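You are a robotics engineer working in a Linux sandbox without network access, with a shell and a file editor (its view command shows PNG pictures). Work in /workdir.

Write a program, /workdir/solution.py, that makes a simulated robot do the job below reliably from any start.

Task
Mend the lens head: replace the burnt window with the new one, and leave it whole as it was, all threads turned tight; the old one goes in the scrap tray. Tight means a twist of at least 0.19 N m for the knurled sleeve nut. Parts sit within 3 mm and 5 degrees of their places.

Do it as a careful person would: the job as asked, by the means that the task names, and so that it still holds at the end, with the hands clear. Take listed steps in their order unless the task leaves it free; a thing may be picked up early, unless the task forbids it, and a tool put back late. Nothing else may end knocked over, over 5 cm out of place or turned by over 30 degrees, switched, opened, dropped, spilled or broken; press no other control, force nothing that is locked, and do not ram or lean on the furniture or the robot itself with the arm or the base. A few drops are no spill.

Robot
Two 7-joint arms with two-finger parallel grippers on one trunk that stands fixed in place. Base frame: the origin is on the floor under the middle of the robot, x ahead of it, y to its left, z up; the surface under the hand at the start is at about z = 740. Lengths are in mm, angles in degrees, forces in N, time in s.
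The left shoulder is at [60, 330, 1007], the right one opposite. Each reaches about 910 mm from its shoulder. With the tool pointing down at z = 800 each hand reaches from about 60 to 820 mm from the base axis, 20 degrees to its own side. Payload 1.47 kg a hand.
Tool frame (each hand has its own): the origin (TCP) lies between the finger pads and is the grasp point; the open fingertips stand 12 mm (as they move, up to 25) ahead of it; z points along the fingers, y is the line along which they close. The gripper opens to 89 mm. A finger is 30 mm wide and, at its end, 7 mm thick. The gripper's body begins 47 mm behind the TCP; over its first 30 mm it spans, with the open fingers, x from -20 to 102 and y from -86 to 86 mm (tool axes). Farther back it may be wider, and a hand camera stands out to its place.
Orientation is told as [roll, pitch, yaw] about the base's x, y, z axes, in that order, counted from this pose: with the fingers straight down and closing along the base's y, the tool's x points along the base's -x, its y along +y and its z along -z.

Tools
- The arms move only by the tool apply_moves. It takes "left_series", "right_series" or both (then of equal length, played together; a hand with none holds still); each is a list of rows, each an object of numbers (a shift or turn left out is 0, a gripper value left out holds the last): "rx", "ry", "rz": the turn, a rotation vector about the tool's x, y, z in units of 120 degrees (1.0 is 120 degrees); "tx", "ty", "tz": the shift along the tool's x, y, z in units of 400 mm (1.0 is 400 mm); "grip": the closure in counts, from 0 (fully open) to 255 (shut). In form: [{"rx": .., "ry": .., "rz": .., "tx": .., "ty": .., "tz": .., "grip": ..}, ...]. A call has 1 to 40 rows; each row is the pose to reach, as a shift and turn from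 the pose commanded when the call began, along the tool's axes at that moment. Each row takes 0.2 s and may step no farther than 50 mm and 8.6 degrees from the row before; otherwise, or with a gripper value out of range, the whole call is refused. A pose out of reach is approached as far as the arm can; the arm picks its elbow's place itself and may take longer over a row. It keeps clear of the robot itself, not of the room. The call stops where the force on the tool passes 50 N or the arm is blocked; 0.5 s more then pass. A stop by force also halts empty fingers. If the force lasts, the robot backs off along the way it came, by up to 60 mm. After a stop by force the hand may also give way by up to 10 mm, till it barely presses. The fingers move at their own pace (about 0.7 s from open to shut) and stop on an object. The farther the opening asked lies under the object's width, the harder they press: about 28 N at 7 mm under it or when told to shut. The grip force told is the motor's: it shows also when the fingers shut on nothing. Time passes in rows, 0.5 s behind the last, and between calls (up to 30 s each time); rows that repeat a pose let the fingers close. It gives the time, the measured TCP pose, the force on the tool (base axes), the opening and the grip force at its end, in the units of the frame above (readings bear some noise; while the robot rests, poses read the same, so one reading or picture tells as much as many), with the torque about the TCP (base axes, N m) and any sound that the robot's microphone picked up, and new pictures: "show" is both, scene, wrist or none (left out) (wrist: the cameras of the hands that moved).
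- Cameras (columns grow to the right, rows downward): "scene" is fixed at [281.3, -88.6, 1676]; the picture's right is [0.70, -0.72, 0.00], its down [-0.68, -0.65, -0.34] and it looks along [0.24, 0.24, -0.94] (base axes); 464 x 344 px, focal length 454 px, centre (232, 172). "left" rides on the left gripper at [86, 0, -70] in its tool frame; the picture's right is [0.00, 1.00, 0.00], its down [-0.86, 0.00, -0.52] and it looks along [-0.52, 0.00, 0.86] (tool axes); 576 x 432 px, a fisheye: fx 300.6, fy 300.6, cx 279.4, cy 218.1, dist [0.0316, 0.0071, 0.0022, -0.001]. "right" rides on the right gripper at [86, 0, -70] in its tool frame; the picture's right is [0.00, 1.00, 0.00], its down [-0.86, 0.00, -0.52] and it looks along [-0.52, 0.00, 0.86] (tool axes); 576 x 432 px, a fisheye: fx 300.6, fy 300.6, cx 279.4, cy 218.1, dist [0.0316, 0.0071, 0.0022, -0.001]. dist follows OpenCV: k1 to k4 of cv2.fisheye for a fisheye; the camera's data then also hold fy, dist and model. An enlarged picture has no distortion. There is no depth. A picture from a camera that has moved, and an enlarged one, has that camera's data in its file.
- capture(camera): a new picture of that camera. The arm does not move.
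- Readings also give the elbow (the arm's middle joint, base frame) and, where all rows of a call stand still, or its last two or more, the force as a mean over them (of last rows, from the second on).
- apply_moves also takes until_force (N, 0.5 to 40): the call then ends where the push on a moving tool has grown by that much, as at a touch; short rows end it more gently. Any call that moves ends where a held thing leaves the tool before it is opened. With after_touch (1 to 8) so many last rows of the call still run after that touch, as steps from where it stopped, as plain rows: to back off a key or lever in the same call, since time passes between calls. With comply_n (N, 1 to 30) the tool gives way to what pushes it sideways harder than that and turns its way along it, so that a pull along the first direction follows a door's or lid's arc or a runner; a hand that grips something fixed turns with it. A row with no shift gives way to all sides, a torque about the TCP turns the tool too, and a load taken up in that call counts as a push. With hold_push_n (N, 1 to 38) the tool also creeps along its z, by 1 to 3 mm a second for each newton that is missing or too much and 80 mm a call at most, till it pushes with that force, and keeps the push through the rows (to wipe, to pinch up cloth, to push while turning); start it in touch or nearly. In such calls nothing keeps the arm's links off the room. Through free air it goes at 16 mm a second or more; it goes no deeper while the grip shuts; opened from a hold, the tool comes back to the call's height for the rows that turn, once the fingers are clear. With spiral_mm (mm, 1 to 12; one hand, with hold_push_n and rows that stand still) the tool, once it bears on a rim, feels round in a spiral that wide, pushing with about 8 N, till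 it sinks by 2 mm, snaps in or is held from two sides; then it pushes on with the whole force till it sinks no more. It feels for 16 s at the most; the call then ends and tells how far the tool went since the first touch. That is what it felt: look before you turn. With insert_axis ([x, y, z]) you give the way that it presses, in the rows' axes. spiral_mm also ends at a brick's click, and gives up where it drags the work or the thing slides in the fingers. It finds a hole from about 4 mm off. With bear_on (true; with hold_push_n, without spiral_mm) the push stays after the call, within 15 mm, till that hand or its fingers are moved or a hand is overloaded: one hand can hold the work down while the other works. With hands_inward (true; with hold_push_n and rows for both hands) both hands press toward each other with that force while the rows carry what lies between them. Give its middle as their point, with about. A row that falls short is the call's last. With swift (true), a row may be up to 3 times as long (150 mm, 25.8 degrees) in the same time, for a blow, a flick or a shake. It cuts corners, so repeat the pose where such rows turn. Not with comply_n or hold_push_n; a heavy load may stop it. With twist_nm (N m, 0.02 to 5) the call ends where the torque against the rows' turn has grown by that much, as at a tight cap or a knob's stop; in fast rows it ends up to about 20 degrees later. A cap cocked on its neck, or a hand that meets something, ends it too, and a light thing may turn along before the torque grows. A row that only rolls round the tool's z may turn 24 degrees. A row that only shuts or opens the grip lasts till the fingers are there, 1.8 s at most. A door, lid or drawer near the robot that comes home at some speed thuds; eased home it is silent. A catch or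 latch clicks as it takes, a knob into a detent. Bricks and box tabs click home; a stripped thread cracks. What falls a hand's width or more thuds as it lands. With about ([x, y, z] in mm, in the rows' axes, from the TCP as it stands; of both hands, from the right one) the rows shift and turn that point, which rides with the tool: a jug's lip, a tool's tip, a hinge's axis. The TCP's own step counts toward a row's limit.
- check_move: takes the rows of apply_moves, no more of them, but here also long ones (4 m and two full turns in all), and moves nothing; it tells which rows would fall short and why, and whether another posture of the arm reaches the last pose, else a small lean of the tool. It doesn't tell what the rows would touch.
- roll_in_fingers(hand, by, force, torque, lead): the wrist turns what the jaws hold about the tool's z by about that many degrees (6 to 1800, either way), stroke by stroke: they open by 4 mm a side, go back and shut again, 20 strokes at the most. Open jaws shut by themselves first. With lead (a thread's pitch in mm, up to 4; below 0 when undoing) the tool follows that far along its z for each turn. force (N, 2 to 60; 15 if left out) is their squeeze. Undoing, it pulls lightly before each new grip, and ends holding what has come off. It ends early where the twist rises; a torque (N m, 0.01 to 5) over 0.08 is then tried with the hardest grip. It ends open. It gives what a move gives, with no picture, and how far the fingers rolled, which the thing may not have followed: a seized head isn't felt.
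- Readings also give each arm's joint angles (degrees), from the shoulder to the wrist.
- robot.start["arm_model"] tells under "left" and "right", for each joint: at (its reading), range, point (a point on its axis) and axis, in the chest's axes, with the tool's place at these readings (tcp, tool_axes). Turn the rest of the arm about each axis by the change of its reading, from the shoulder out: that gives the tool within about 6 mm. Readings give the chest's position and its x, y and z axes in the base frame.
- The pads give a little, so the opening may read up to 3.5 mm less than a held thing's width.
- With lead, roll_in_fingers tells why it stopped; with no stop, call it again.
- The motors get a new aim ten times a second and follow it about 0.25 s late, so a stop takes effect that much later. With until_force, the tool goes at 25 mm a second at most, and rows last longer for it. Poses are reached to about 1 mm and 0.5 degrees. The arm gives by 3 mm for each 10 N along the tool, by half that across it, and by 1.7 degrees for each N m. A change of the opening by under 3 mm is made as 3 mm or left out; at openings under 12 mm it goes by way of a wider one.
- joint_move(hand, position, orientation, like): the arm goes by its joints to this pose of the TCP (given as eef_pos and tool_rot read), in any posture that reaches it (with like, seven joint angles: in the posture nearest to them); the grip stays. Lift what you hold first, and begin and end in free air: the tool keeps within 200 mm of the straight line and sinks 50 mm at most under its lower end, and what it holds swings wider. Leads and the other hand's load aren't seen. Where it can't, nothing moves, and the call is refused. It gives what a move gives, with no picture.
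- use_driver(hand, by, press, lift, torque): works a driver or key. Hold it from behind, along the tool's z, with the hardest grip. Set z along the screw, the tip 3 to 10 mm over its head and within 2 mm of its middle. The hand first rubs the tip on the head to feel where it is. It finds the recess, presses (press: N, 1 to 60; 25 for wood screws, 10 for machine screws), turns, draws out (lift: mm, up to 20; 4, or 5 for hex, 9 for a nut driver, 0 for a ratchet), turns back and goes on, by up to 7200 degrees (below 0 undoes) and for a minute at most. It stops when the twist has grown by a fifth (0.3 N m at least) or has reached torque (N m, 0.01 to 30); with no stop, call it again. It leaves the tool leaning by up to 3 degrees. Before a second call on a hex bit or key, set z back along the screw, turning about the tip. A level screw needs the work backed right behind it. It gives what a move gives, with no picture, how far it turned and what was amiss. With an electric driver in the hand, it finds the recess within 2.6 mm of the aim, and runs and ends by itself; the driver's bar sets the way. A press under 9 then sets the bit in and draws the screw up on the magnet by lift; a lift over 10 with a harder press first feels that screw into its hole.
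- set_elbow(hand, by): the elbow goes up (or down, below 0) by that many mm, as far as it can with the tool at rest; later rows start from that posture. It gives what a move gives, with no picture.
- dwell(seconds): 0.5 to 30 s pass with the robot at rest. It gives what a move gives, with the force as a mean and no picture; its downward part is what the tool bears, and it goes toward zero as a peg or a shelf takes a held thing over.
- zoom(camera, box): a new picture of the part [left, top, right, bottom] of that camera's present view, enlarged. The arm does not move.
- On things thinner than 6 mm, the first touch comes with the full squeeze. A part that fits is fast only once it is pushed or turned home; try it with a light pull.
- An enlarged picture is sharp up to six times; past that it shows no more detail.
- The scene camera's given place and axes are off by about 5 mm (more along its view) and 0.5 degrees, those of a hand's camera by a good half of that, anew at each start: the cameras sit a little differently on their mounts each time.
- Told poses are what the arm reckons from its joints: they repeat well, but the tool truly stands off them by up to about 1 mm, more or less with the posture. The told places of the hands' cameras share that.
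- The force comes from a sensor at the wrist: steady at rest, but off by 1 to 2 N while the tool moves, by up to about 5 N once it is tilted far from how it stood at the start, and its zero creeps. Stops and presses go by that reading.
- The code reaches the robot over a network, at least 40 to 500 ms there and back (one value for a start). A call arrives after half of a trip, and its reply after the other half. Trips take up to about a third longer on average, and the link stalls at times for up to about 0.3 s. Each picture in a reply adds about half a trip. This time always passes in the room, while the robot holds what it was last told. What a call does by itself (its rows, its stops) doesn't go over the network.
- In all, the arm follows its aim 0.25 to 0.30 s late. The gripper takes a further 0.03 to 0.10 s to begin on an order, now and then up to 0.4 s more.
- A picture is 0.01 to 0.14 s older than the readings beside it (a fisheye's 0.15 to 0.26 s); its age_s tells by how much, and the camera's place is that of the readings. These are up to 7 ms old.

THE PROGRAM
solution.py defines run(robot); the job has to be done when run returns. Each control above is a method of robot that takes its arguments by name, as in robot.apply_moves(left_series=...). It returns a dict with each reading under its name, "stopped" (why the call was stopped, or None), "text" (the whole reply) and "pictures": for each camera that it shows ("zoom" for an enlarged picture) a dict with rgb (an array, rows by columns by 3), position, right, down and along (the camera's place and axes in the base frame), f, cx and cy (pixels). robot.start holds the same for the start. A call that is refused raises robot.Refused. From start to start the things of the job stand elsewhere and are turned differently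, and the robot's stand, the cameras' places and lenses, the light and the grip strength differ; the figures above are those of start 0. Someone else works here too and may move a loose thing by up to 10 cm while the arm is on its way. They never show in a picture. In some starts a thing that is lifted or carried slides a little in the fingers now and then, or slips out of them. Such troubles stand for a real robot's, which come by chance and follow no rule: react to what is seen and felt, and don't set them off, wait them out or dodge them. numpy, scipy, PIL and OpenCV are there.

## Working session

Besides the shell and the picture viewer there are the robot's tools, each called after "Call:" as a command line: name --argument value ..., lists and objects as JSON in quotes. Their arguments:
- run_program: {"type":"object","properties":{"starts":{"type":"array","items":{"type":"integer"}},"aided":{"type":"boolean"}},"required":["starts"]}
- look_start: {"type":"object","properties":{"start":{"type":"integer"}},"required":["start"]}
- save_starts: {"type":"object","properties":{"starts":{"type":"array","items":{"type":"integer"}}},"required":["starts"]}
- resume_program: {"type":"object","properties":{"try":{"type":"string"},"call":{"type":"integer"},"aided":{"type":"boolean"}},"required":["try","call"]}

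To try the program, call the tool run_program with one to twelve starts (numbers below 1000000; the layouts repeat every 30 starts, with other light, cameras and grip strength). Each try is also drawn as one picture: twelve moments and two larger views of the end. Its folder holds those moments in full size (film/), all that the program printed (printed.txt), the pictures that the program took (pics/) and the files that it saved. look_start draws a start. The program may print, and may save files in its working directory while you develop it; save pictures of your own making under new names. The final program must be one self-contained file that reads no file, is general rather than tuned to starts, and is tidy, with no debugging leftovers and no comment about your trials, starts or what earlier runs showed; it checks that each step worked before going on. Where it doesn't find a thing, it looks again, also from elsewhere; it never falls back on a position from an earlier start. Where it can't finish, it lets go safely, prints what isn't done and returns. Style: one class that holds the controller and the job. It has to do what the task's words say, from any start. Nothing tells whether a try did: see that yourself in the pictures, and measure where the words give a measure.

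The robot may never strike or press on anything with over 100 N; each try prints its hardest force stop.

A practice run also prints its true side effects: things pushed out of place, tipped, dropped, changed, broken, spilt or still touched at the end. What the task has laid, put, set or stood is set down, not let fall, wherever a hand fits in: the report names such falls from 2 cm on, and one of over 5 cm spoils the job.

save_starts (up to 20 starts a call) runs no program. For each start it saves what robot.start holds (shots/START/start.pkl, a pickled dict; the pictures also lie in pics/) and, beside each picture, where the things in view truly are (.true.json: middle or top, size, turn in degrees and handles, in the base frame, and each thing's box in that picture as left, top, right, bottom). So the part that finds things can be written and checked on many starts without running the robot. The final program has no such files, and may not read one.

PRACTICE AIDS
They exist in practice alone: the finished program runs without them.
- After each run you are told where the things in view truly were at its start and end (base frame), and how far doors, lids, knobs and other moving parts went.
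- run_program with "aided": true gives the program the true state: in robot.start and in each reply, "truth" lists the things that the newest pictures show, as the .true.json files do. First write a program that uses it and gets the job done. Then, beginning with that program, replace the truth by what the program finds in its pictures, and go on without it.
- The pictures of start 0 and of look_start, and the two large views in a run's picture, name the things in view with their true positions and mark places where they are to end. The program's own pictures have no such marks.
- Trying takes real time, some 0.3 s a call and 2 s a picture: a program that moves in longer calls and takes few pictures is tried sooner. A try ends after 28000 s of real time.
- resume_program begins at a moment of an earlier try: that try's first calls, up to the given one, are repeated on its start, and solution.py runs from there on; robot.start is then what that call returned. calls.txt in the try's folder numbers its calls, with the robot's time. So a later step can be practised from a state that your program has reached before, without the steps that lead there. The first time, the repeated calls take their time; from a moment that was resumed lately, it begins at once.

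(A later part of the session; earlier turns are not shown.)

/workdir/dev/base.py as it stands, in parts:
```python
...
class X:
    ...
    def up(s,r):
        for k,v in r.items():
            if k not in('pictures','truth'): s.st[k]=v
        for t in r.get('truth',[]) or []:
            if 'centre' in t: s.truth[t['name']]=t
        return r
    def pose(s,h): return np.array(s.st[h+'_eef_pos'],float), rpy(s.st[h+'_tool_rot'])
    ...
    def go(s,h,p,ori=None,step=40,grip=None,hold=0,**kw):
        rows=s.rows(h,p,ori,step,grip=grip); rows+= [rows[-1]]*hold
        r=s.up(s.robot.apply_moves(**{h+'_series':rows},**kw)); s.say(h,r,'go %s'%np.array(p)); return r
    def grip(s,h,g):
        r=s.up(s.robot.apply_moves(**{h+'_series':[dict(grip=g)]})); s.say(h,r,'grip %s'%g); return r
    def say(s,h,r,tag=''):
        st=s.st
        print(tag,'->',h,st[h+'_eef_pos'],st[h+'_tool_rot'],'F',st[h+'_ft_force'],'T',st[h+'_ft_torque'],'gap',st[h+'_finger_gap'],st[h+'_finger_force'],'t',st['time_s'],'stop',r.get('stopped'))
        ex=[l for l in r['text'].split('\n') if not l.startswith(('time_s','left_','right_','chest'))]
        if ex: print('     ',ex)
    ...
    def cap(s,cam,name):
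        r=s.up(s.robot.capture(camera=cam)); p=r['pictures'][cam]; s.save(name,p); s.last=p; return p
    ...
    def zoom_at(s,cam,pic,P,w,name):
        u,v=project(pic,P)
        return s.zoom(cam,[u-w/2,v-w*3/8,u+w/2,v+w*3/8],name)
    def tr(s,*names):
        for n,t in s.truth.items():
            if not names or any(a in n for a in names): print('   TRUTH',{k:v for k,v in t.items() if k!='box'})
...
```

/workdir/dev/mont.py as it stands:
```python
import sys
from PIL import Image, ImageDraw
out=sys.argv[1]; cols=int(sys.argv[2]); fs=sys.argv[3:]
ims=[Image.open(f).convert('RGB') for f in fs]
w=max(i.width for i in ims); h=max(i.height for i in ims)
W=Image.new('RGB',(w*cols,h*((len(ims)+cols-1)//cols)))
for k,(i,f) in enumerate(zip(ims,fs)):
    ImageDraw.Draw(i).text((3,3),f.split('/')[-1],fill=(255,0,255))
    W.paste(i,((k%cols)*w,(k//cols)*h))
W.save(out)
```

```bash
cd /workdir; R=runs/004_start1; cat $R/printed.txt | head -30; python3 dev/mont.py pics/a.png 3 $R/{a,a_z,b,b_z,c,d,d_z,e,e_z}.png
```

```text
   TRUTH {'name': 'new window', 'centre': [482.0, -236.0, 761.0], 'size': [41.0, 41.0, 19.0], 'yaw': 150.0, 'tilt': 0, 'foot_top_z': [752.0, 771.0]}
   TRUTH {'name': 'copper nozzle', 'centre': [467.0, 30.0, 868.0], 'size': [41.0, 41.0, 36.0], 'yaw': -90.0, 'tilt': 0, 'foot_top_z': [850.0, 886.0]}
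   TRUTH {'name': 'knurled sleeve nut', 'centre': [467.0, 30.0, 840.0], 'size': [54.0, 54.0, 51.0], 'yaw': -90.0, 'tilt': 0, 'foot_top_z': [815.0, 866.0]}
   TRUTH {'name': 'scrap tray', 'centre': [477.0, 275.0, 766.0], 'size': [110.0, 100.0, 28.0], 'yaw': -90.0, 'tilt': 0, 'foot_top_z': [752.0, 780.0]}
   TRUTH {'name': 'lens head', 'centre': [467.0, 30.0, 791.0], 'size': [130.0, 100.0, 79.0], 'yaw': -90.0, 'tilt': 0, 'foot_top_z': [752.0, 831.0]}
   TRUTH {'name': 'teal kit board', 'centre': [432.0, 30.0, 746.0], 'size': [640.0, 235.0, 12.0], 'yaw': -90.0, 'tilt': 0, 'foot_top_z': [740.0, 752.0]}
go [ 350  330 1050] -> left [349.4, 329.7, 1049.1] [0.0, -0.2, 0.1] F [-0.1, -0.4, -0.3] T [0.04, 0.0, 0.0] gap 88.8 0.2 t 1.2 stop None
      ["left joints allow a turn about the tool's z of: [80.0, -360.0]"]
go [ 467.   30. 1000.] -> right [467.1, 29.6, 1000.3] [0.0, 0.0, 0.1] F [0.1, 0.1, 0.1] T [-0.01, 0.0, 0.02] gap 88.8 0.0 t 2.9 stop None
      ["right joints allow a turn about the tool's z of: [350.0, -30.0]"]
go [467.  30. 920.] -> right [467.0, 29.9, 920.1] [0.1, 0.0, 0.1] F [0.2, 0.0, -0.2] T [-0.01, 0.03, 0.0] gap 88.8 0.0 t 4.6 stop None
      ["right joints allow a turn about the tool's z of: [350.0, -30.0]"]
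go [ 467.    0. 1050.] -> right [466.2, 0.6, 1049.6] [-0.1, -35.0, -0.2] F [-0.4, 0.3, 0.0] T [-0.04, -0.06, -0.02] gap 88.8 0.0 t 6.9 stop None
      ["right joints allow a turn about the tool's z of: [290.0, -60.0]"]
go [ 367.   30. 1000.] -> right [367.5, 29.9, 1000.4] [-0.1, 0.0, 0.1] F [0.0, 0.2, 0.5] T [-0.03, 0.01, 0.02] gap 88.8 0.0 t 8.7 stop None
      ["right joints allow a turn about the tool's z of: [300.0, -40.0]"]
go [337.  30. 860.] -> right [336.9, 30.4, 860.2] [0.2, -19.9, -0.3] F [-0.5, 0.2, -0.6] T [-0.04, -0.09, -0.01] gap 88.8 0.0 t 10.2 stop None
      ["right joints allow a turn about the tool's z of: [270.0, -70.0]"]
go [ 337. -236.  900.] -> right [338.6, -236.2, 899.9] [0.1, -0.1, 0.3] F [0.0, 0.2, -0.1] T [-0.03, -0.01, 0.01] gap 88.8 0.0 t 13.4 stop None
      ["right joints allow a turn about the tool's z of: [360.0, -70.0]"]
go [ 482. -236.  830.] -> right [481.1, -236.4, 830.4] [-0.4, -0.1, -0.2] F [0.0, 0.0, 0.1] T [0.0, 0.0, 0.0] gap 88.8 0.0 t 15.6 stop None
      ["right joints allow a turn about the tool's z of: [360.0, 0.0]"]
   TRUTH {'name': 'new window', 'centre': [482.0, -236.0, 761.0], 'size': [41.0, 41.0, 19.0], 'yaw': 150.0, 'tilt': 0, 'foot_top_z': [752.0, 771.0]}
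   TRUTH {'name': 'copper nozzle', 'centre': [467.0, 30.0, 868.0], 'size': [41.0, 41.0, 36.0], 'yaw': -90.0, 'tilt': 0, 'foot_top_z': [850.0, 886.0]}
   TRUTH {'name': 'knurled sleeve nut', 'centre': [467.0, 30.0, 840.0], 'size': [54.0, 54.0, 51.0], 'yaw': -90.0, 'tilt': 0, 'foot_top_z': [815.0, 866.0]}
   TRUTH {'name': 'scrap tray', 'centre': [477.0, 275.0, 766.0], 'size': [110.0, 100.0, 28.0], 'yaw': -90.0, 'tilt': 0, 'foot_top_z': [752.0, 780.0]}
   TRUTH {'name': 'lens head', 'centre': [467.0, 30.0, 791.0], 'size': [130.0, 100.0, 79.0], 'yaw': -90.0, 'tilt': 0, 'foot_top_z': [752.0, 831.0]}
   TRUTH {'name': 'teal kit board', 'centre': [432.0, 30.0, 746.0], 'size': [640.0, 235.0, 12.0], 'yaw': -90.0, 'tilt': 0, 'foot_top_z': [740.0, 752.0]}
   TRUTH {'name': 'lens head leaflet', 'centre': [756.0, 63.0, 873.0], 'size': [420.0, 193.0, 265.0], 'yaw': -86.0, 'tilt': 0, 'foot_top_z': [740.0, 1005.0]}
   TRUTH {'name': 'air ring', 'centre': [467.0, 30.0, 847.0], 'size': [41.0, 41.0, 18.0], 'yaw': -90.0, 'tilt': 0, 'foot_top_z': [838.0, 856.0]}
```

View /workdir/pics/a.png

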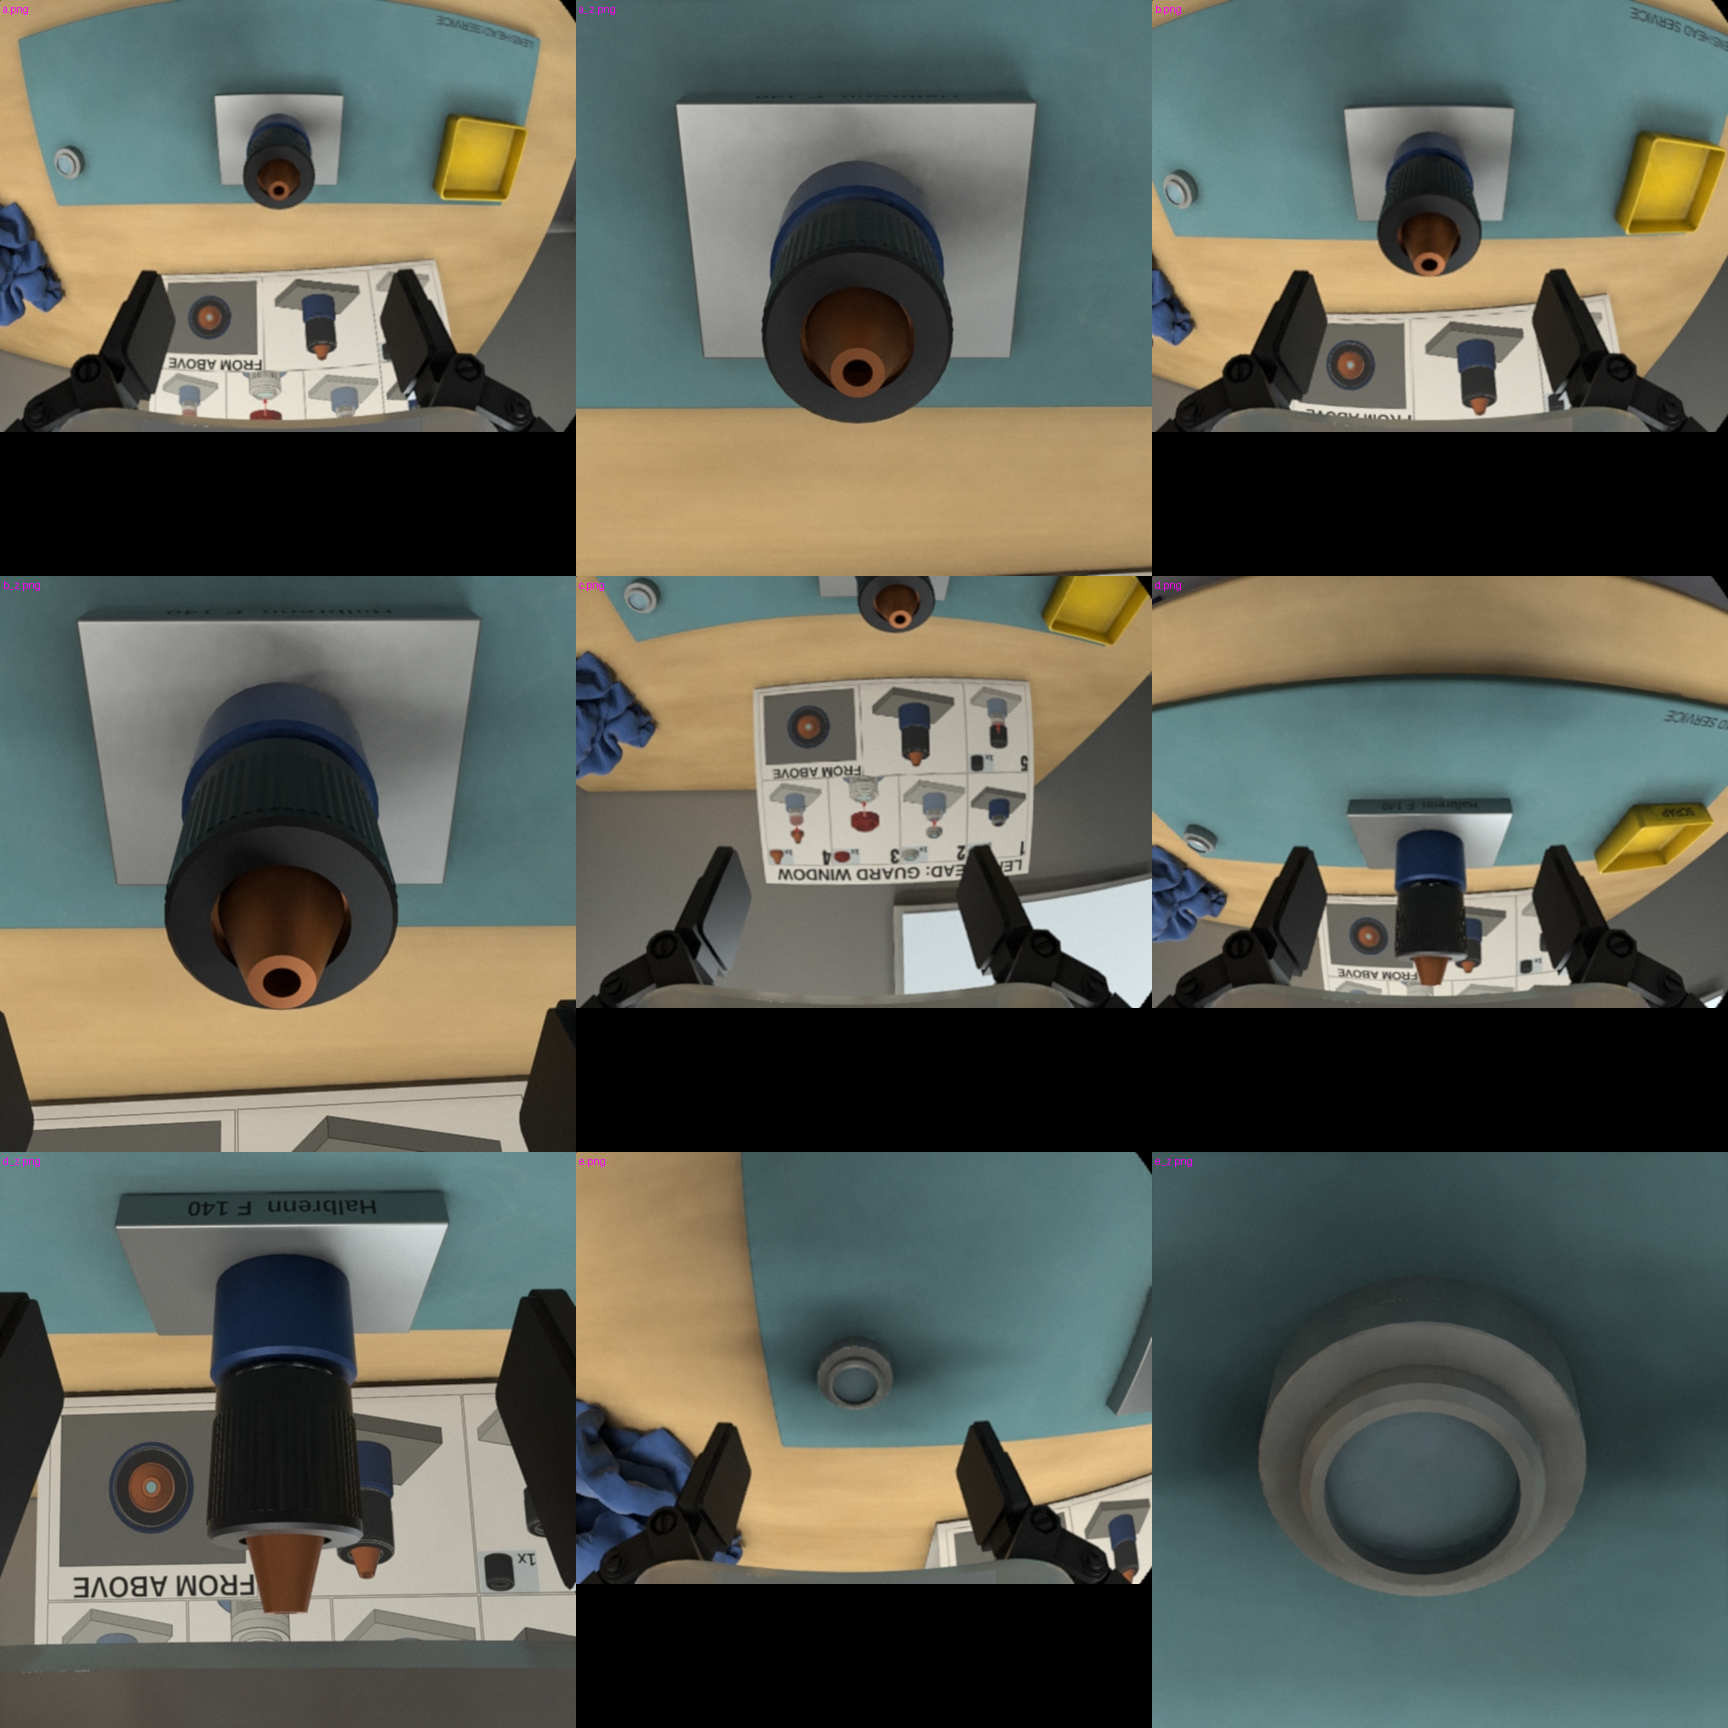

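```bash
cd /workdir; cat dev/base.py > solution.py; cat >> solution.py <<'E'
def run(robot):
    x=X(robot)
    H=np.array(x.truth['lens head']['centre']); W=np.array(x.truth['new window']['centre'])
    h='right'
    x.go('left',[350,330,1050],[0,0,0])
    x.go(h,[H[0]-60,H[1]-170,900],[0,0,0])
    for g in [0,60,100,120,140,170,255]:
        x.go(h,[H[0]-60,H[1]-170,790],[0,0,0])
        x.grip(h,g)
        x.go(h,[H[0]-60,H[1]-170,755],[0,0,0],step=2,until_force=3)
    x.go(h,[H[0]-60,H[1]-170,950],[0,0,0])
    x.grip(h,30)
    x.go(h,[H[0],H[1],950],[0,0,0])
    x.go(h,[H[0],H[1],930],[0,0,0],hold=2)
    x.go(h,[H[0],H[1],856],[0,0,0],step=20,hold=2)
    x.cap(h,'a')
    for i in range(3):
        r=x.up(robot.roll_in_fingers(hand=h,by=-360,lead=-2)); x.say(h,r,'roll'); print(r['text'])
        x.cap(h,'b%d'%i); x.tr('nut','nozzle','head')
E
```

```text
(no output)
```

Call:
run_program --starts '[1]' --aided true

```text
start 1: the program ran to its end; ended at 146 s after 35 calls; force stops 0; side effects: none; picture: runs/005_start1/film.png
truly, at the start (base frame, mm): new window middle [482.0, -236.0, 761.0], turned 150.0 degrees; copper nozzle middle [467.0, 30.0, 868.0], turned -90.0 degrees; knurled sleeve nut middle [467.0, 30.0, 840.0], turned -90.0 degrees; scrap tray top [477.0, 275.0, 756.0], turned -90.0 degrees; scrap tray middle [477.0, 275.0, 766.0], turned -90.0 degrees; lens head middle [467.0, 30.0, 791.0], turned -90.0 degrees; teal kit board middle [432.0, 30.0, 746.0], turned -90.0 degrees
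truly, at the end (base frame, mm): new window middle [482.0, -236.0, 761.0], turned 150.0 degrees; copper nozzle middle [467.0, 30.0, 868.0], turned -90.0 degrees; knurled sleeve nut middle [467.0, 30.0, 845.0], turned -89.0 degrees; scrap tray top [477.0, 275.0, 756.0], turned -90.0 degrees; lens head middle [467.0, 30.0, 791.0], turned -90.0 degrees; teal kit board middle [432.0, 30.0, 746.0], turned -90.0 degrees; scrap tray middle [477.0, 275.0, 766.0], turned -90.0 degrees; lens head leaflet middle [756.0, 63.0, 873.0], turned -86.0 degrees
ight_ft_torque: [0.04, 0.02, 0.01]
right_finger_gap: 68.4
right_finger_force: 0.0
right_joint angles: [21.3, 22.3, 22.4, 107.9, -10.9, 51.8, -131.4]
right_elbow: [197.9, -255.1, 1260.0]
chest position: [-0.0, 0.1, 1007.0]
chest axes: [[1.0, 0.0, 0.0], [0.0, 1.0, 0.0], [0.0, 0.0, 1.0]]
fingers rolled: -360.0
strokes: 3
   TRUTH {'name': 'copper nozzle', 'centre': [467.0, 30.0, 868.0], 'size': [41.0, 41.0, 36.0], 'yaw': -90.0, 'tilt': 0, 'foot_top_z': [850.0, 886.0]}
   TRUTH {'name': 'knurled sleeve nut', 'centre': [467.0, 30.0, 843.0], 'size': [54.0, 54.0, 51.0], 'yaw': -89.0, 'tilt': 0, 'foot_top_z': [818.0, 869.0]}
   TRUTH {'name': 'lens head', 'centre': [467.0, 30.0, 791.0], 'size': [130.0, 100.0, 79.0], 'yaw': -90.0, 'tilt': 0, 'foot_top_z': [752.0, 831.0]}
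   TRUTH {'name': 'lens head leaflet', 'centre': [756.0, 63.0, 873.0], 'size': [420.0, 193.0, 265.0], 'yaw': -86.0, 'tilt': 0, 'foot_top_z': [740.0, 1005.0]}
roll -> right [467.2, 30.7, 862.3] [0.6, -0.5, 0.6] F [0.3, 0.2, 0.0] T [-0.02, 0.04, 0.0] gap 68.4 0.0 t 145.6 stop None
      ['fingers rolled: -360.0', 'strokes: 3']
time_s: 145.6
left_eef_pos: [349.9, 329.7, 1049.7]
left_tool_rot: [0.1, -0.1, 0.1]
left_ft_force: [0.0, -0.1, -0.1]
left_mean force: [0.0, 0.0, -0.04]
left_ft_torque: [0.01, 0.0, 0.0]
left_finger_gap: 88.8
left_finger_force: 0.0
left_joint angles: [68.3, -58.8, -40.8, 133.2, -34.4, 96.7, -140.3]
left_elbow: [7.0, 555.9, 1192.9]
right_eef_pos: [467.2, 30.7, 862.3]
right_tool_rot: [0.6, -0.5, 0.6]
right_ft_force: [0.3, 0.2, 0.0]
right_mean force: [0.19, 0.13, 0.03]
right_ft_torque: [-0.02, 0.04, 0.0]
right_finger_gap: 68.4
right_finger_force: 0.0
right_joint angles: [12.2, 23.5, 32.5, 108.6, -15.7, 51.6, -128.3]
right_elbow: [208.0, -268.7, 1258.1]
chest position: [-0.0, 0.1, 1007.0]
chest axes: [[1.0, 0.0, 0.0], [0.0, 1.0, 0.0], [0.0, 0.0, 1.0]]
fingers rolled: -360.0
strokes: 3
   TRUTH {'name': 'copper nozzle', 'centre': [467.0, 30.0, 868.0], 'size': [41.0, 41.0, 36.0], 'yaw': -90.0, 'tilt': 0, 'foot_top_z': [850.0, 886.0]}
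   TRUTH {'name': 'knurled sleeve nut', 'centre': [467.0, 30.0, 845.0], 'size': [54.0, 54.0, 51.0], 'yaw': -89.0, 'tilt': 0, 'foot_top_z': [819.0, 870.0]}
   TRUTH {'name': 'lens head', 'centre': [467.0, 30.0, 791.0], 'size': [130.0, 100.0, 79.0], 'yaw': -90.0, 'tilt': 0, 'foot_top_z': [752.0, 831.0]}
   TRUTH {'name': 'lens head leaflet', 'centre': [756.0, 63.0, 873.0], 'size': [420.0, 193.0, 265.0], 'yaw': -86.0, 'tilt': 0, 'foot_top_z': [740.0, 1005.0]}
```

```bash
cd /workdir; ls runs; R=runs/005_start1; grep -v -E "^(left_|right_|chest|time_s)|joints allow" $R/printed.txt; cat $R/calls.txt | cut -c1-200 | tail -12; python3 dev/mont.py pics/a.png 2 $R/{a,b0,b1,b2}.png
```

```text
002_start1
003_start9
004_start1
005_start1
go [ 350  330 1050] -> left [349.7, 329.6, 1049.4] [0.0, -0.2, 0.1] F [0.0, -0.2, -0.4] T [0.03, 0.0, 0.0] gap 88.8 0.2 t 1.2 stop None
go [ 407. -140.  900.] -> right [406.6, -141.5, 899.9] [0.0, 0.1, 0.1] F [0.2, 0.0, 0.2] T [-0.01, 0.01, 0.01] gap 88.8 0.0 t 2.9 stop None
go [ 407. -140.  790.] -> right [407.4, -139.2, 789.7] [0.0, 0.0, -0.4] F [0.2, 0.0, 0.2] T [0.01, 0.02, 0.01] gap 88.8 0.1 t 4.1 stop None
grip 0 -> right [407.0, -139.1, 789.5] [0.1, -0.1, -0.4] F [0.0, 0.0, 0.1] T [0.01, 0.0, 0.0] gap 88.8 0.2 t 4.8 stop None
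go [ 407. -140.  755.] -> right [407.6, -139.5, 764.2] [0.0, 0.0, 0.1] F [-0.1, -0.2, 0.7] T [0.01, -0.02, 0.02] gap 88.8 0.3 t 8.5 stop stopped in row 15 (right hand): the force on the tool changed by as much as was asked; the commanded pose now lies on the row's line, as far along as the tool got
go [ 407. -140.  790.] -> right [407.0, -140.8, 789.6] [0.1, -0.1, 0.1] F [0.0, -0.1, -0.1] T [0.01, 0.02, 0.0] gap 88.8 0.0 t 9.2 stop None
grip 60 -> right [407.2, -140.5, 789.9] [0.1, -0.2, 0.1] F [0.2, 0.1, -0.1] T [0.0, 0.03, 0.01] gap 68.0 0.1 t 10.2 stop None
go [ 407. -140.  755.] -> right [407.1, -139.7, 771.6] [-0.1, 0.3, 0.1] F [-0.4, -0.9, 1.2] T [0.05, 0.0, 0.02] gap 68.0 0.0 t 13.2 stop stopped in row 12 (right hand): the force on the tool changed by as much as was asked; the commanded pose now lies on the row's line, as far along as the tool got
go [ 407. -140.  790.] -> right [405.7, -140.3, 789.1] [0.1, -0.1, -0.3] F [0.0, 0.1, -0.2] T [-0.01, -0.01, 0.0] gap 68.0 0.0 t 13.9 stop None
grip 100 -> right [406.5, -139.7, 789.5] [0.1, -0.1, -0.3] F [-0.1, -0.1, -0.1] T [0.03, -0.02, 0.01] gap 54.0 0.0 t 14.9 stop None
go [ 407. -140.  755.] -> right [407.3, -140.8, 774.1] [0.1, -0.1, 0.2] F [-0.2, -0.1, 0.7] T [0.01, 0.0, 0.01] gap 54.0 0.1 t 17.5 stop stopped in row 10 (right hand): the force on the tool changed by as much as was asked; the commanded pose now lies on the row's line, as far along as the tool got
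go [ 407. -140.  790.] -> right [406.7, -139.3, 789.8] [0.1, -0.1, -0.2] F [0.3, -0.1, -0.1] T [0.02, 0.04, 0.0] gap 54.0 0.0 t 18.2 stop None
grip 120 -> right [406.7, -139.4, 789.8] [0.1, -0.1, -0.3] F [0.1, 0.0, -0.2] T [0.01, 0.02, 0.0] gap 46.8 0.0 t 19.2 stop None
go [ 407. -140.  755.] -> right [406.7, -139.6, 775.1] [0.0, -0.1, -0.3] F [-0.1, -0.2, 0.5] T [0.04, -0.02, 0.01] gap 46.8 0.0 t 21.6 stop stopped in row 9 (right hand): the force on the tool changed by as much as was asked; the commanded pose now lies on the row's line, as far along as the tool got
go [ 407. -140.  790.] -> right [406.9, -140.3, 789.9] [-0.2, 0.3, 0.2] F [0.3, 0.0, 0.0] T [0.01, 0.04, 0.01] gap 46.8 0.1 t 22.4 stop None
grip 140 -> right [406.9, -140.2, 789.9] [-0.2, 0.3, 0.2] F [0.2, 0.0, -0.1] T [0.01, 0.03, 0.01] gap 40.0 0.1 t 23.4 stop None
go [ 407. -140.  755.] -> right [407.4, -140.4, 776.4] [-0.2, 0.3, 0.2] F [0.1, -0.2, 0.0] T [0.03, 0.02, 0.0] gap 40.0 0.1 t 25.7 stop stopped in row 9 (right hand): the force on the tool changed by as much as was asked; the commanded pose now lies on the row's line, as far along as the tool got
go [ 407. -140.  790.] -> right [406.9, -140.1, 789.6] [0.1, -0.2, 0.2] F [0.1, -0.2, 0.1] T [0.05, -0.01, 0.01] gap 40.0 0.1 t 26.5 stop None
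grip 170 -> right [407.2, -139.9, 789.9] [0.1, -0.2, -0.3] F [0.1, 0.0, 0.1] T [0.02, 0.02, 0.01] gap 30.0 0.1 t 27.4 stop None
go [ 407. -140.  755.] -> right [406.4, -139.3, 776.8] [0.1, -0.1, 0.2] F [0.0, -0.2, 0.4] T [0.03, 0.03, 0.01] gap 30.0 0.1 t 29.7 stop stopped in row 9 (right hand): the force on the tool changed by as much as was asked; the commanded pose now lies on the row's line, as far along as the tool got
go [ 407. -140.  790.] -> right [406.5, -140.7, 789.7] [0.0, -0.1, -0.2] F [-0.2, 0.0, -0.1] T [0.0, -0.02, 0.01] gap 30.0 0.1 t 30.5 stop None
grip 255 -> right [407.0, -140.5, 790.1] [0.1, -0.1, -0.2] F [0.1, -0.2, -0.3] T [0.03, 0.0, 0.0] gap 0.0 22.5 t 31.7 stop None
go [ 407. -140.  755.] -> right [407.4, -140.3, 776.5] [0.1, -0.1, -0.2] F [-0.1, 0.0, 0.2] T [0.0, -0.01, 0.0] gap 0.0 22.1 t 34.0 stop stopped in row 9 (right hand): the force on the tool changed by as much as was asked; the commanded pose now lies on the row's line, as far along as the tool got
go [ 407. -140.  950.] -> right [406.9, -139.2, 950.2] [0.1, -0.1, 0.3] F [-0.1, -0.1, 0.0] T [0.04, -0.02, 0.02] gap 0.0 22.8 t 35.7 stop None
grip 30 -> right [406.6, -139.0, 950.0] [0.0, -0.1, 0.3] F [0.0, 0.1, 0.0] T [0.0, 0.0, 0.01] gap 78.0 0.0 t 37.0 stop None
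go [467.  30. 950.] -> right [467.7, 30.4, 949.5] [-0.1, 0.1, -0.2] F [-0.1, -0.1, 0.4] T [0.03, -0.02, 0.02] gap 78.0 0.1 t 38.6 stop None
go [467.  30. 930.] -> right [467.3, 29.1, 929.2] [0.0, 0.1, -0.1] F [0.1, -0.1, 0.0] T [0.02, 0.02, 0.02] gap 78.0 0.1 t 39.8 stop None
go [467.  30. 856.] -> right [466.6, 30.1, 855.8] [-0.1, 0.1, -0.1] F [-0.2, -0.1, -0.1] T [0.01, -0.04, 0.01] gap 78.0 0.0 t 41.5 stop None
roll -> right [467.8, 30.5, 858.4] [0.6, -0.1, 0.0] F [-0.2, -0.1, 0.0] T [0.03, -0.03, 0.02] gap 67.6 0.0 t 81.5 stop None
      ['fingers rolled: -360.0', 'strokes: 4']
fingers rolled: -360.0
strokes: 4
   TRUTH {'name': 'copper nozzle', 'centre': [467.0, 30.0, 868.0], 'size': [41.0, 41.0, 36.0], 'yaw': -90.0, 'tilt': 0, 'foot_top_z': [850.0, 886.0]}
   TRUTH {'name': 'knurled sleeve nut', 'centre': [467.0, 30.0, 842.0], 'size': [54.0, 54.0, 51.0], 'yaw': -90.0, 'tilt': 0, 'foot_top_z': [816.0, 867.0]}
   TRUTH {'name': 'lens head', 'centre': [467.0, 30.0, 791.0], 'size': [130.0, 100.0, 79.0], 'yaw': -90.0, 'tilt': 0, 'foot_top_z': [752.0, 831.0]}
   TRUTH {'name': 'lens head leaflet', 'centre': [756.0, 63.0, 873.0], 'size': [420.0, 193.0, 265.0], 'yaw': -86.0, 'tilt': 0, 'foot_top_z': [740.0, 1005.0]}
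roll -> right [467.7, 30.5, 860.7] [-0.1, -0.1, 0.4] F [0.1, -0.2, -0.2] T [0.04, 0.02, 0.01] gap 68.4 0.0 t 113.8 stop None
      ['fingers rolled: -360.0', 'strokes: 3']
fingers rolled: -360.0
strokes: 3
   TRUTH {'name': 'copper nozzle', 'centre': [467.0, 30.0, 868.0], 'size': [41.0, 41.0, 36.0], 'yaw': -90.0, 'tilt': 0, 'foot_top_z': [850.0, 886.0]}
   TRUTH {'name': 'knurled sleeve nut', 'centre': [467.0, 30.0, 843.0], 'size': [54.0, 54.0, 51.0], 'yaw': -89.0, 'tilt': 0, 'foot_top_z': [818.0, 869.0]}
   TRUTH {'name': 'lens head', 'centre': [467.0, 30.0, 791.0], 'size': [130.0, 100.0, 79.0], 'yaw': -90.0, 'tilt': 0, 'foot_top_z': [752.0, 831.0]}
   TRUTH {'name': 'lens head leaflet', 'centre': [756.0, 63.0, 873.0], 'size': [420.0, 193.0, 265.0], 'yaw': -86.0, 'tilt': 0, 'foot_top_z': [740.0, 1005.0]}
roll -> right [467.2, 30.7, 862.3] [0.6, -0.5, 0.6] F [0.3, 0.2, 0.0] T [-0.02, 0.04, 0.0] gap 68.4 0.0 t 145.6 stop None
      ['fingers rolled: -360.0', 'strokes: 3']
fingers rolled: -360.0
strokes: 3
   TRUTH {'name': 'copper nozzle', 'centre': [467.0, 30.0, 868.0], 'size': [41.0, 41.0, 36.0], 'yaw': -90.0, 'tilt': 0, 'foot_top_z': [850.0, 886.0]}
   TRUTH {'name': 'knurled sleeve nut', 'centre': [467.0, 30.0, 845.0], 'size': [54.0, 54.0, 51.0], 'yaw': -89.0, 'tilt': 0, 'foot_top_z': [819.0, 870.0]}
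   TRUTH {'name': 'lens head', 'centre': [467.0, 30.0, 791.0], 'size': [130.0, 100.0, 79.0], 'yaw': -90.0, 'tilt': 0, 'foot_top_z': [752.0, 831.0]}
   TRUTH {'name': 'lens head leaflet', 'centre': [756.0, 63.0, 873.0], 'size': [420.0, 193.0, 265.0], 'yaw': -86.0, 'tilt': 0, 'foot_top_z': [740.0, 1005.0]}
24 35.7 s apply_moves
25 37.0 s apply_moves
26 38.6 s apply_moves
27 39.8 s apply_moves
28 41.5 s apply_moves
29 41.6 s capture
30 81.5 s roll_in_fingers
31 81.5 s capture
32 113.8 s roll_in_fingers
33 113.8 s capture
34 145.6 s roll_in_fingers
35 145.7 s capture
```

View /workdir/pics/a.png

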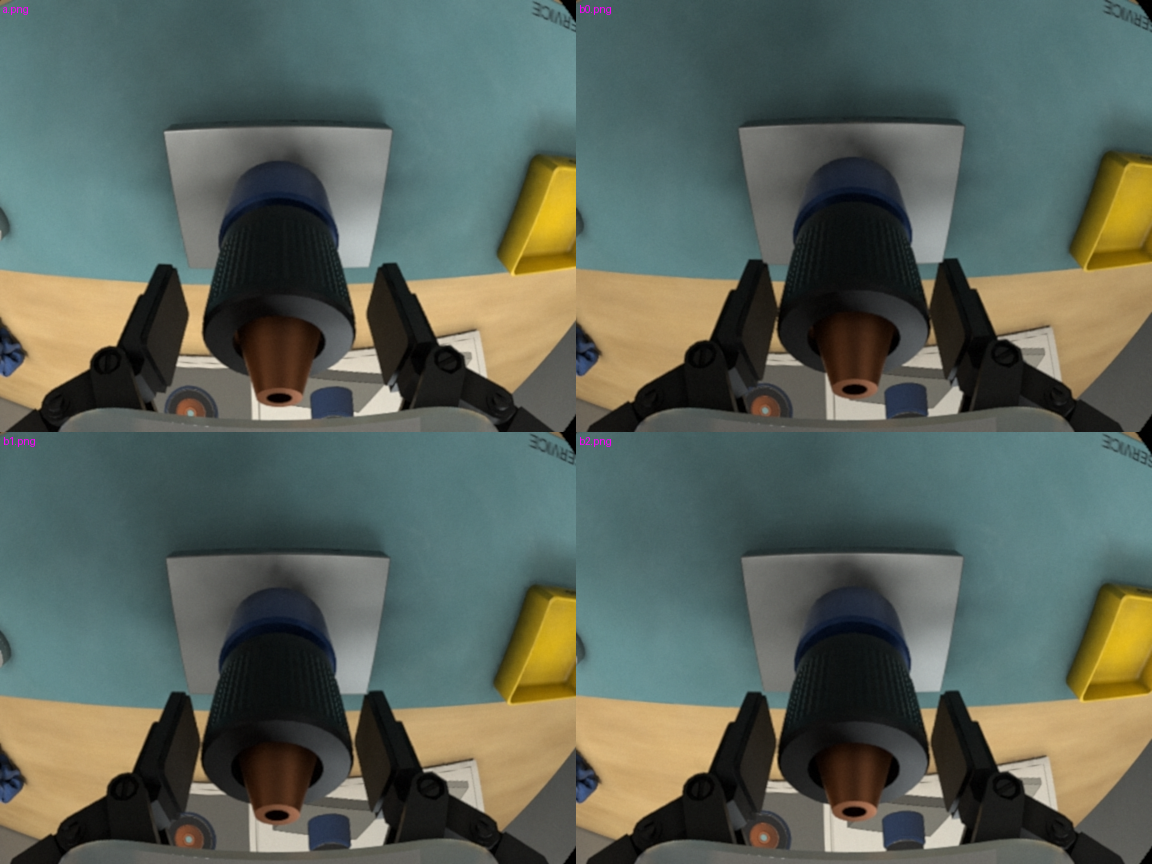

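```bash
cd /workdir; sed -i "s/if not l.startswith(('time_s','left_','right_','chest'))\]/if not l.startswith(('time_s','left_','right_','chest')) and 'joints allow' not in l]/" dev/base.py; cat dev/base.py > solution.py; cat >> solution.py <<'E'
def run(robot):
    x=X(robot); h='right'
    r=x.up(robot.dwell(seconds=0.5))
    H=np.array([467,30,791.])
    for i in range(3):
        r=x.up(robot.roll_in_fingers(hand=h,by=-1080,lead=-1.5)); x.say(h,r,'roll'); 
        x.cap(h,'b%d'%i); x.tr('nut','nozzle','head')
        if x.st[h+'_finger_force']>3: break
    p,_=x.pose(h)
    x.go(h,p+[0,0,70],step=5,until_force=8)
    x.cap(h,'c'); x.tr()
    x.go(h,p+[0,-130,90],[0,0,0])
    x.cap(h,'d'); x.tr()
    x.go('left',[H[0],H[1]+30,930],[0,0,0])
    p=x.cap('left','e'); x.zoom_at('left',p,[H[0],H[1],845],160,'e_z'); x.tr()
E
```

```text
(no output)
```

Call:
resume_program --try "runs/005_start1" --call 35 --aided true

```text
start 1: the program ran to its end; ended at 283 s after 12 calls; force stops 0; side effects: lh nut is still touched; picture: runs/006_start1/film.png
truly, at the start (base frame, mm): new window middle [482.0, -236.0, 761.0], turned 150.0 degrees; copper nozzle middle [467.0, 30.0, 868.0], turned -90.0 degrees; knurled sleeve nut middle [467.0, 30.0, 840.0], turned -90.0 degrees; scrap tray top [477.0, 275.0, 756.0], turned -90.0 degrees; scrap tray middle [477.0, 275.0, 766.0], turned -90.0 degrees; lens head middle [467.0, 30.0, 791.0], turned -90.0 degrees; teal kit board middle [432.0, 30.0, 746.0], turned -90.0 degrees
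truly, at the end (base frame, mm): new window middle [482.0, -236.0, 761.0], turned 150.0 degrees; air ring middle [472.0, 16.0, 847.0], turned -2.0 degrees; copper nozzle middle [472.0, 16.0, 868.0], turned -2.0 degrees; knurled sleeve nut middle [475.0, -121.0, 942.0], turned -45.0 degrees; burnt window middle [472.0, 16.0, 834.0], turned -2.0 degrees; scrap tray top [477.0, 275.0, 756.0], turned -90.0 degrees; lens head middle [472.0, 16.0, 791.0], turned -1.0 degrees; teal kit board middle [432.0, 30.0, 746.0], turned -90.0 degrees; scrap tray middle [477.0, 275.0, 766.0], turned -90.0 degrees; lens head leaflet middle [756.0, 63.0, 873.0], turned -86.0 degrees; blue t-shirt middle [643.0, -471.0, 786.0], its own corners (two of the hem, then the upper outer ends) [[686.0, -373.0, 742.0], [668.0, -405.0, 741.0], [604.0, -374.0, 771.0], [618.0, -375.0, 744.0]], the middle of its top edge [622.0, -529.0, 819.0], 12% lying open
}
   TRUTH {'name': 'air ring', 'centre': [472.0, 16.0, 847.0], 'size': [41.0, 41.0, 18.0], 'yaw': -2.0, 'tilt': 0, 'foot_top_z': [838.0, 856.0]}
   TRUTH {'name': 'burnt window', 'centre': [472.0, 16.0, 834.0], 'size': [41.0, 41.0, 19.0], 'yaw': -2.0, 'tilt': 0, 'foot_top_z': [825.0, 844.0]}
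   TRUTH {'name': 'blue t-shirt', 'centre': [643.0, -471.0, 786.0], 'corners': [[526.0, -517.0, 750.0], [729.0, -559.0, 808.0], [745.0, -376.0, 755.0], [549.0, -391.0, 745.0]], 'top_z': 881.0, 'own_corners': [[686.0, -373.0, 742.0], [668.0, -405.0, 741.0], [604.0, -374.0, 771.0], [618.0, -375.0, 744.0]], 'lies_open': 0.12, 'neck': [622.0, -529.0, 819.0]}
go [467.  60. 930.] -> left [467.3, 60.6, 929.8] [0.3, 0.4, 0.2] F [0.3, 0.2, 0.3] T [-0.03, 0.01, -0.01] gap 88.8 0.0 t 283.0 stop None
   TRUTH {'name': 'new window', 'centre': [482.0, -236.0, 761.0], 'size': [41.0, 41.0, 19.0], 'yaw': 150.0, 'tilt': 0, 'foot_top_z': [752.0, 771.0]}
   TRUTH {'name': 'copper nozzle', 'centre': [472.0, 16.0, 868.0], 'size': [41.0, 41.0, 36.0], 'yaw': -2.0, 'tilt': 0, 'foot_top_z': [850.0, 886.0]}
   TRUTH {'name': 'knurled sleeve nut', 'centre': [475.0, -121.0, 942.0], 'size': [54.0, 54.0, 51.0], 'yaw': -45.0, 'tilt': 1, 'foot_top_z': [916.0, 968.0]}
   TRUTH {'name': 'lens head', 'centre': [472.0, 16.0, 791.0], 'size': [130.0, 100.0, 79.0], 'yaw': -1.0, 'tilt': 0, 'foot_top_z': [752.0, 831.0]}
   TRUTH {'name': 'teal kit board', 'centre': [432.0, 30.0, 746.0], 'size': [640.0, 235.0, 12.0], 'yaw': -90.0, 'tilt': 0, 'foot_top_z': [740.0, 752.0]}
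   TRUTH {'name': 'scrap tray', 'centre': [477.0, 275.0, 766.0], 'size': [110.0, 100.0, 28.0], 'yaw': -90.0, 'tilt': 0, 'foot_top_z': [752.0, 780.0]}
   TRUTH {'name': 'lens head leaflet', 'centre': [756.0, 63.0, 873.0], 'size': [420.0, 193.0, 265.0], 'yaw': -86.0, 'tilt': 0, 'foot_top_z': [740.0, 1005.0]}
   TRUTH {'name': 'air ring', 'centre': [472.0, 16.0, 847.0], 'size': [41.0, 41.0, 18.0], 'yaw': -2.0, 'tilt': 0, 'foot_top_z': [838.0, 856.0]}
   TRUTH {'name': 'burnt window', 'centre': [472.0, 16.0, 834.0], 'size': [41.0, 41.0, 19.0], 'yaw': -2.0, 'tilt': 0, 'foot_top_z': [825.0, 844.0]}
   TRUTH {'name': 'blue t-shirt', 'centre': [643.0, -471.0, 786.0], 'corners': [[526.0, -517.0, 750.0], [729.0, -559.0, 808.0], [745.0, -376.0, 755.0], [549.0, -391.0, 745.0]], 'top_z': 881.0, 'own_corners': [[686.0, -373.0, 742.0], [668.0, -405.0, 741.0], [604.0, -374.0, 771.0], [618.0, -375.0, 744.0]], 'lies_open': 0.12, 'neck': [622.0, -529.0, 819.0]}
```

```bash
cd /workdir; R=runs/006_start1; grep -v -E "^(left_|right_|chest|time_s)|joints allow|t-shirt|leaflet|board|tray" $R/printed.txt | cut -c1-330; cat $R/calls.txt | cut -c1-200 | tail -14; python3 dev/mont.py pics/a.png 3 $R/{b?,c,d,e,e_z}.png
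```

```text
roll -> right [466.5, 29.8, 866.4] [0.1, -0.5, 50.7] F [0.3, 0.2, -0.1] T [-0.02, 0.03, 0.0] gap 68.4 0.0 t 221.4 stop None
      ['fingers rolled: -950.0', 'strokes: 6']
   TRUTH {'name': 'copper nozzle', 'centre': [467.0, 30.0, 868.0], 'size': [41.0, 41.0, 36.0], 'yaw': -90.0, 'tilt': 0, 'foot_top_z': [850.0, 886.0]}
   TRUTH {'name': 'knurled sleeve nut', 'centre': [467.0, 30.0, 846.0], 'size': [54.0, 54.0, 51.0], 'yaw': 141.0, 'tilt': 0, 'foot_top_z': [821.0, 872.0]}
   TRUTH {'name': 'lens head', 'centre': [467.0, 30.0, 791.0], 'size': [130.0, 100.0, 79.0], 'yaw': -90.0, 'tilt': 0, 'foot_top_z': [752.0, 831.0]}
roll -> right [466.5, 9.2, 878.8] [0.9, -0.1, 50.2] F [0.5, 0.2, -1.2] T [-0.04, 0.08, 0.0] gap 52.0 28.0 t 274.8 stop it has come off its thread and is still held
      ['fingers rolled: -421.0', 'strokes: 6', 'stopped: it has come off its thread and is still held']
   TRUTH {'name': 'copper nozzle', 'centre': [472.0, 16.0, 868.0], 'size': [41.0, 41.0, 36.0], 'yaw': -2.0, 'tilt': 0, 'foot_top_z': [850.0, 886.0]}
   TRUTH {'name': 'knurled sleeve nut', 'centre': [472.0, 16.0, 852.0], 'size': [54.0, 54.0, 51.0], 'yaw': 5.0, 'tilt': 1, 'foot_top_z': [826.0, 878.0]}
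   TRUTH {'name': 'lens head', 'centre': [472.0, 16.0, 791.0], 'size': [130.0, 100.0, 79.0], 'yaw': -1.0, 'tilt': 0, 'foot_top_z': [752.0, 831.0]}
go [466.5   9.2 948.8] -> right [466.6, 9.4, 949.2] [0.9, -0.1, 50.2] F [0.1, 0.0, -1.4] T [-0.01, 0.02, 0.01] gap 52.0 27.3 t 278.4 stop None
   TRUTH {'name': 'new window', 'centre': [482.0, -236.0, 761.0], 'size': [41.0, 41.0, 19.0], 'yaw': 150.0, 'tilt': 0, 'foot_top_z': [752.0, 771.0]}
   TRUTH {'name': 'copper nozzle', 'centre': [472.0, 16.0, 868.0], 'size': [41.0, 41.0, 36.0], 'yaw': -2.0, 'tilt': 0, 'foot_top_z': [850.0, 886.0]}
   TRUTH {'name': 'knurled sleeve nut', 'centre': [472.0, 16.0, 922.0], 'size': [54.0, 54.0, 51.0], 'yaw': 5.0, 'tilt': 1, 'foot_top_z': [897.0, 948.0]}
   TRUTH {'name': 'lens head', 'centre': [472.0, 16.0, 791.0], 'size': [130.0, 100.0, 79.0], 'yaw': -1.0, 'tilt': 0, 'foot_top_z': [752.0, 831.0]}
   TRUTH {'name': 'air ring', 'centre': [472.0, 16.0, 847.0], 'size': [41.0, 41.0, 18.0], 'yaw': -2.0, 'tilt': 0, 'foot_top_z': [838.0, 856.0]}
   TRUTH {'name': 'burnt window', 'centre': [472.0, 16.0, 834.0], 'size': [41.0, 41.0, 19.0], 'yaw': -2.0, 'tilt': 0, 'foot_top_z': [825.0, 844.0]}
go [ 466.5 -120.8  968.8] -> right [466.2, -121.2, 969.3] [0.0, -0.1, 0.2] F [0.0, 0.3, -1.3] T [-0.05, 0.02, 0.0] gap 52.0 27.8 t 280.6 stop None
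   TRUTH {'name': 'new window', 'centre': [482.0, -236.0, 761.0], 'size': [41.0, 41.0, 19.0], 'yaw': 150.0, 'tilt': 0, 'foot_top_z': [752.0, 771.0]}
   TRUTH {'name': 'copper nozzle', 'centre': [472.0, 16.0, 868.0], 'size': [41.0, 41.0, 36.0], 'yaw': -2.0, 'tilt': 0, 'foot_top_z': [850.0, 886.0]}
   TRUTH {'name': 'knurled sleeve nut', 'centre': [475.0, -122.0, 942.0], 'size': [54.0, 54.0, 51.0], 'yaw': -45.0, 'tilt': 1, 'foot_top_z': [917.0, 968.0]}
   TRUTH {'name': 'lens head', 'centre': [472.0, 16.0, 791.0], 'size': [130.0, 100.0, 79.0], 'yaw': -1.0, 'tilt': 0, 'foot_top_z': [752.0, 831.0]}
   TRUTH {'name': 'air ring', 'centre': [472.0, 16.0, 847.0], 'size': [41.0, 41.0, 18.0], 'yaw': -2.0, 'tilt': 0, 'foot_top_z': [838.0, 856.0]}
   TRUTH {'name': 'burnt window', 'centre': [472.0, 16.0, 834.0], 'size': [41.0, 41.0, 19.0], 'yaw': -2.0, 'tilt': 0, 'foot_top_z': [825.0, 844.0]}
go [467.  60. 930.] -> left [467.3, 60.6, 929.8] [0.3, 0.4, 0.2] F [0.3, 0.2, 0.3] T [-0.03, 0.01, -0.01] gap 88.8 0.0 t 283.0 stop None
   TRUTH {'name': 'new window', 'centre': [482.0, -236.0, 761.0], 'size': [41.0, 41.0, 19.0], 'yaw': 150.0, 'tilt': 0, 'foot_top_z': [752.0, 771.0]}
   TRUTH {'name': 'copper nozzle', 'centre': [472.0, 16.0, 868.0], 'size': [41.0, 41.0, 36.0], 'yaw': -2.0, 'tilt': 0, 'foot_top_z': [850.0, 886.0]}
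   TRUTH {'name': 'knurled sleeve nut', 'centre': [475.0, -121.0, 942.0], 'size': [54.0, 54.0, 51.0], 'yaw': -45.0, 'tilt': 1, 'foot_top_z': [916.0, 968.0]}
   TRUTH {'name': 'lens head', 'centre': [472.0, 16.0, 791.0], 'size': [130.0, 100.0, 79.0], 'yaw': -1.0, 'tilt': 0, 'foot_top_z': [752.0, 831.0]}
   TRUTH {'name': 'air ring', 'centre': [472.0, 16.0, 847.0], 'size': [41.0, 41.0, 18.0], 'yaw': -2.0, 'tilt': 0, 'foot_top_z': [838.0, 856.0]}
   TRUTH {'name': 'burnt window', 'centre': [472.0, 16.0, 834.0], 'size': [41.0, 41.0, 19.0], 'yaw': -2.0, 'tilt': 0, 'foot_top_z': [825.0, 844.0]}
34 145.6 s roll_in_fingers
35 145.7 s capture
36 146.8 s dwell
37 221.4 s roll_in_fingers
38 221.4 s capture
39 274.8 s roll_in_fingers
40 274.9 s capture
41 278.4 s apply_moves
42 278.4 s capture
43 280.6 s apply_moves
44 280.6 s capture
45 283.0 s apply_moves
46 283.1 s capture
47 283.3 s zoom
```

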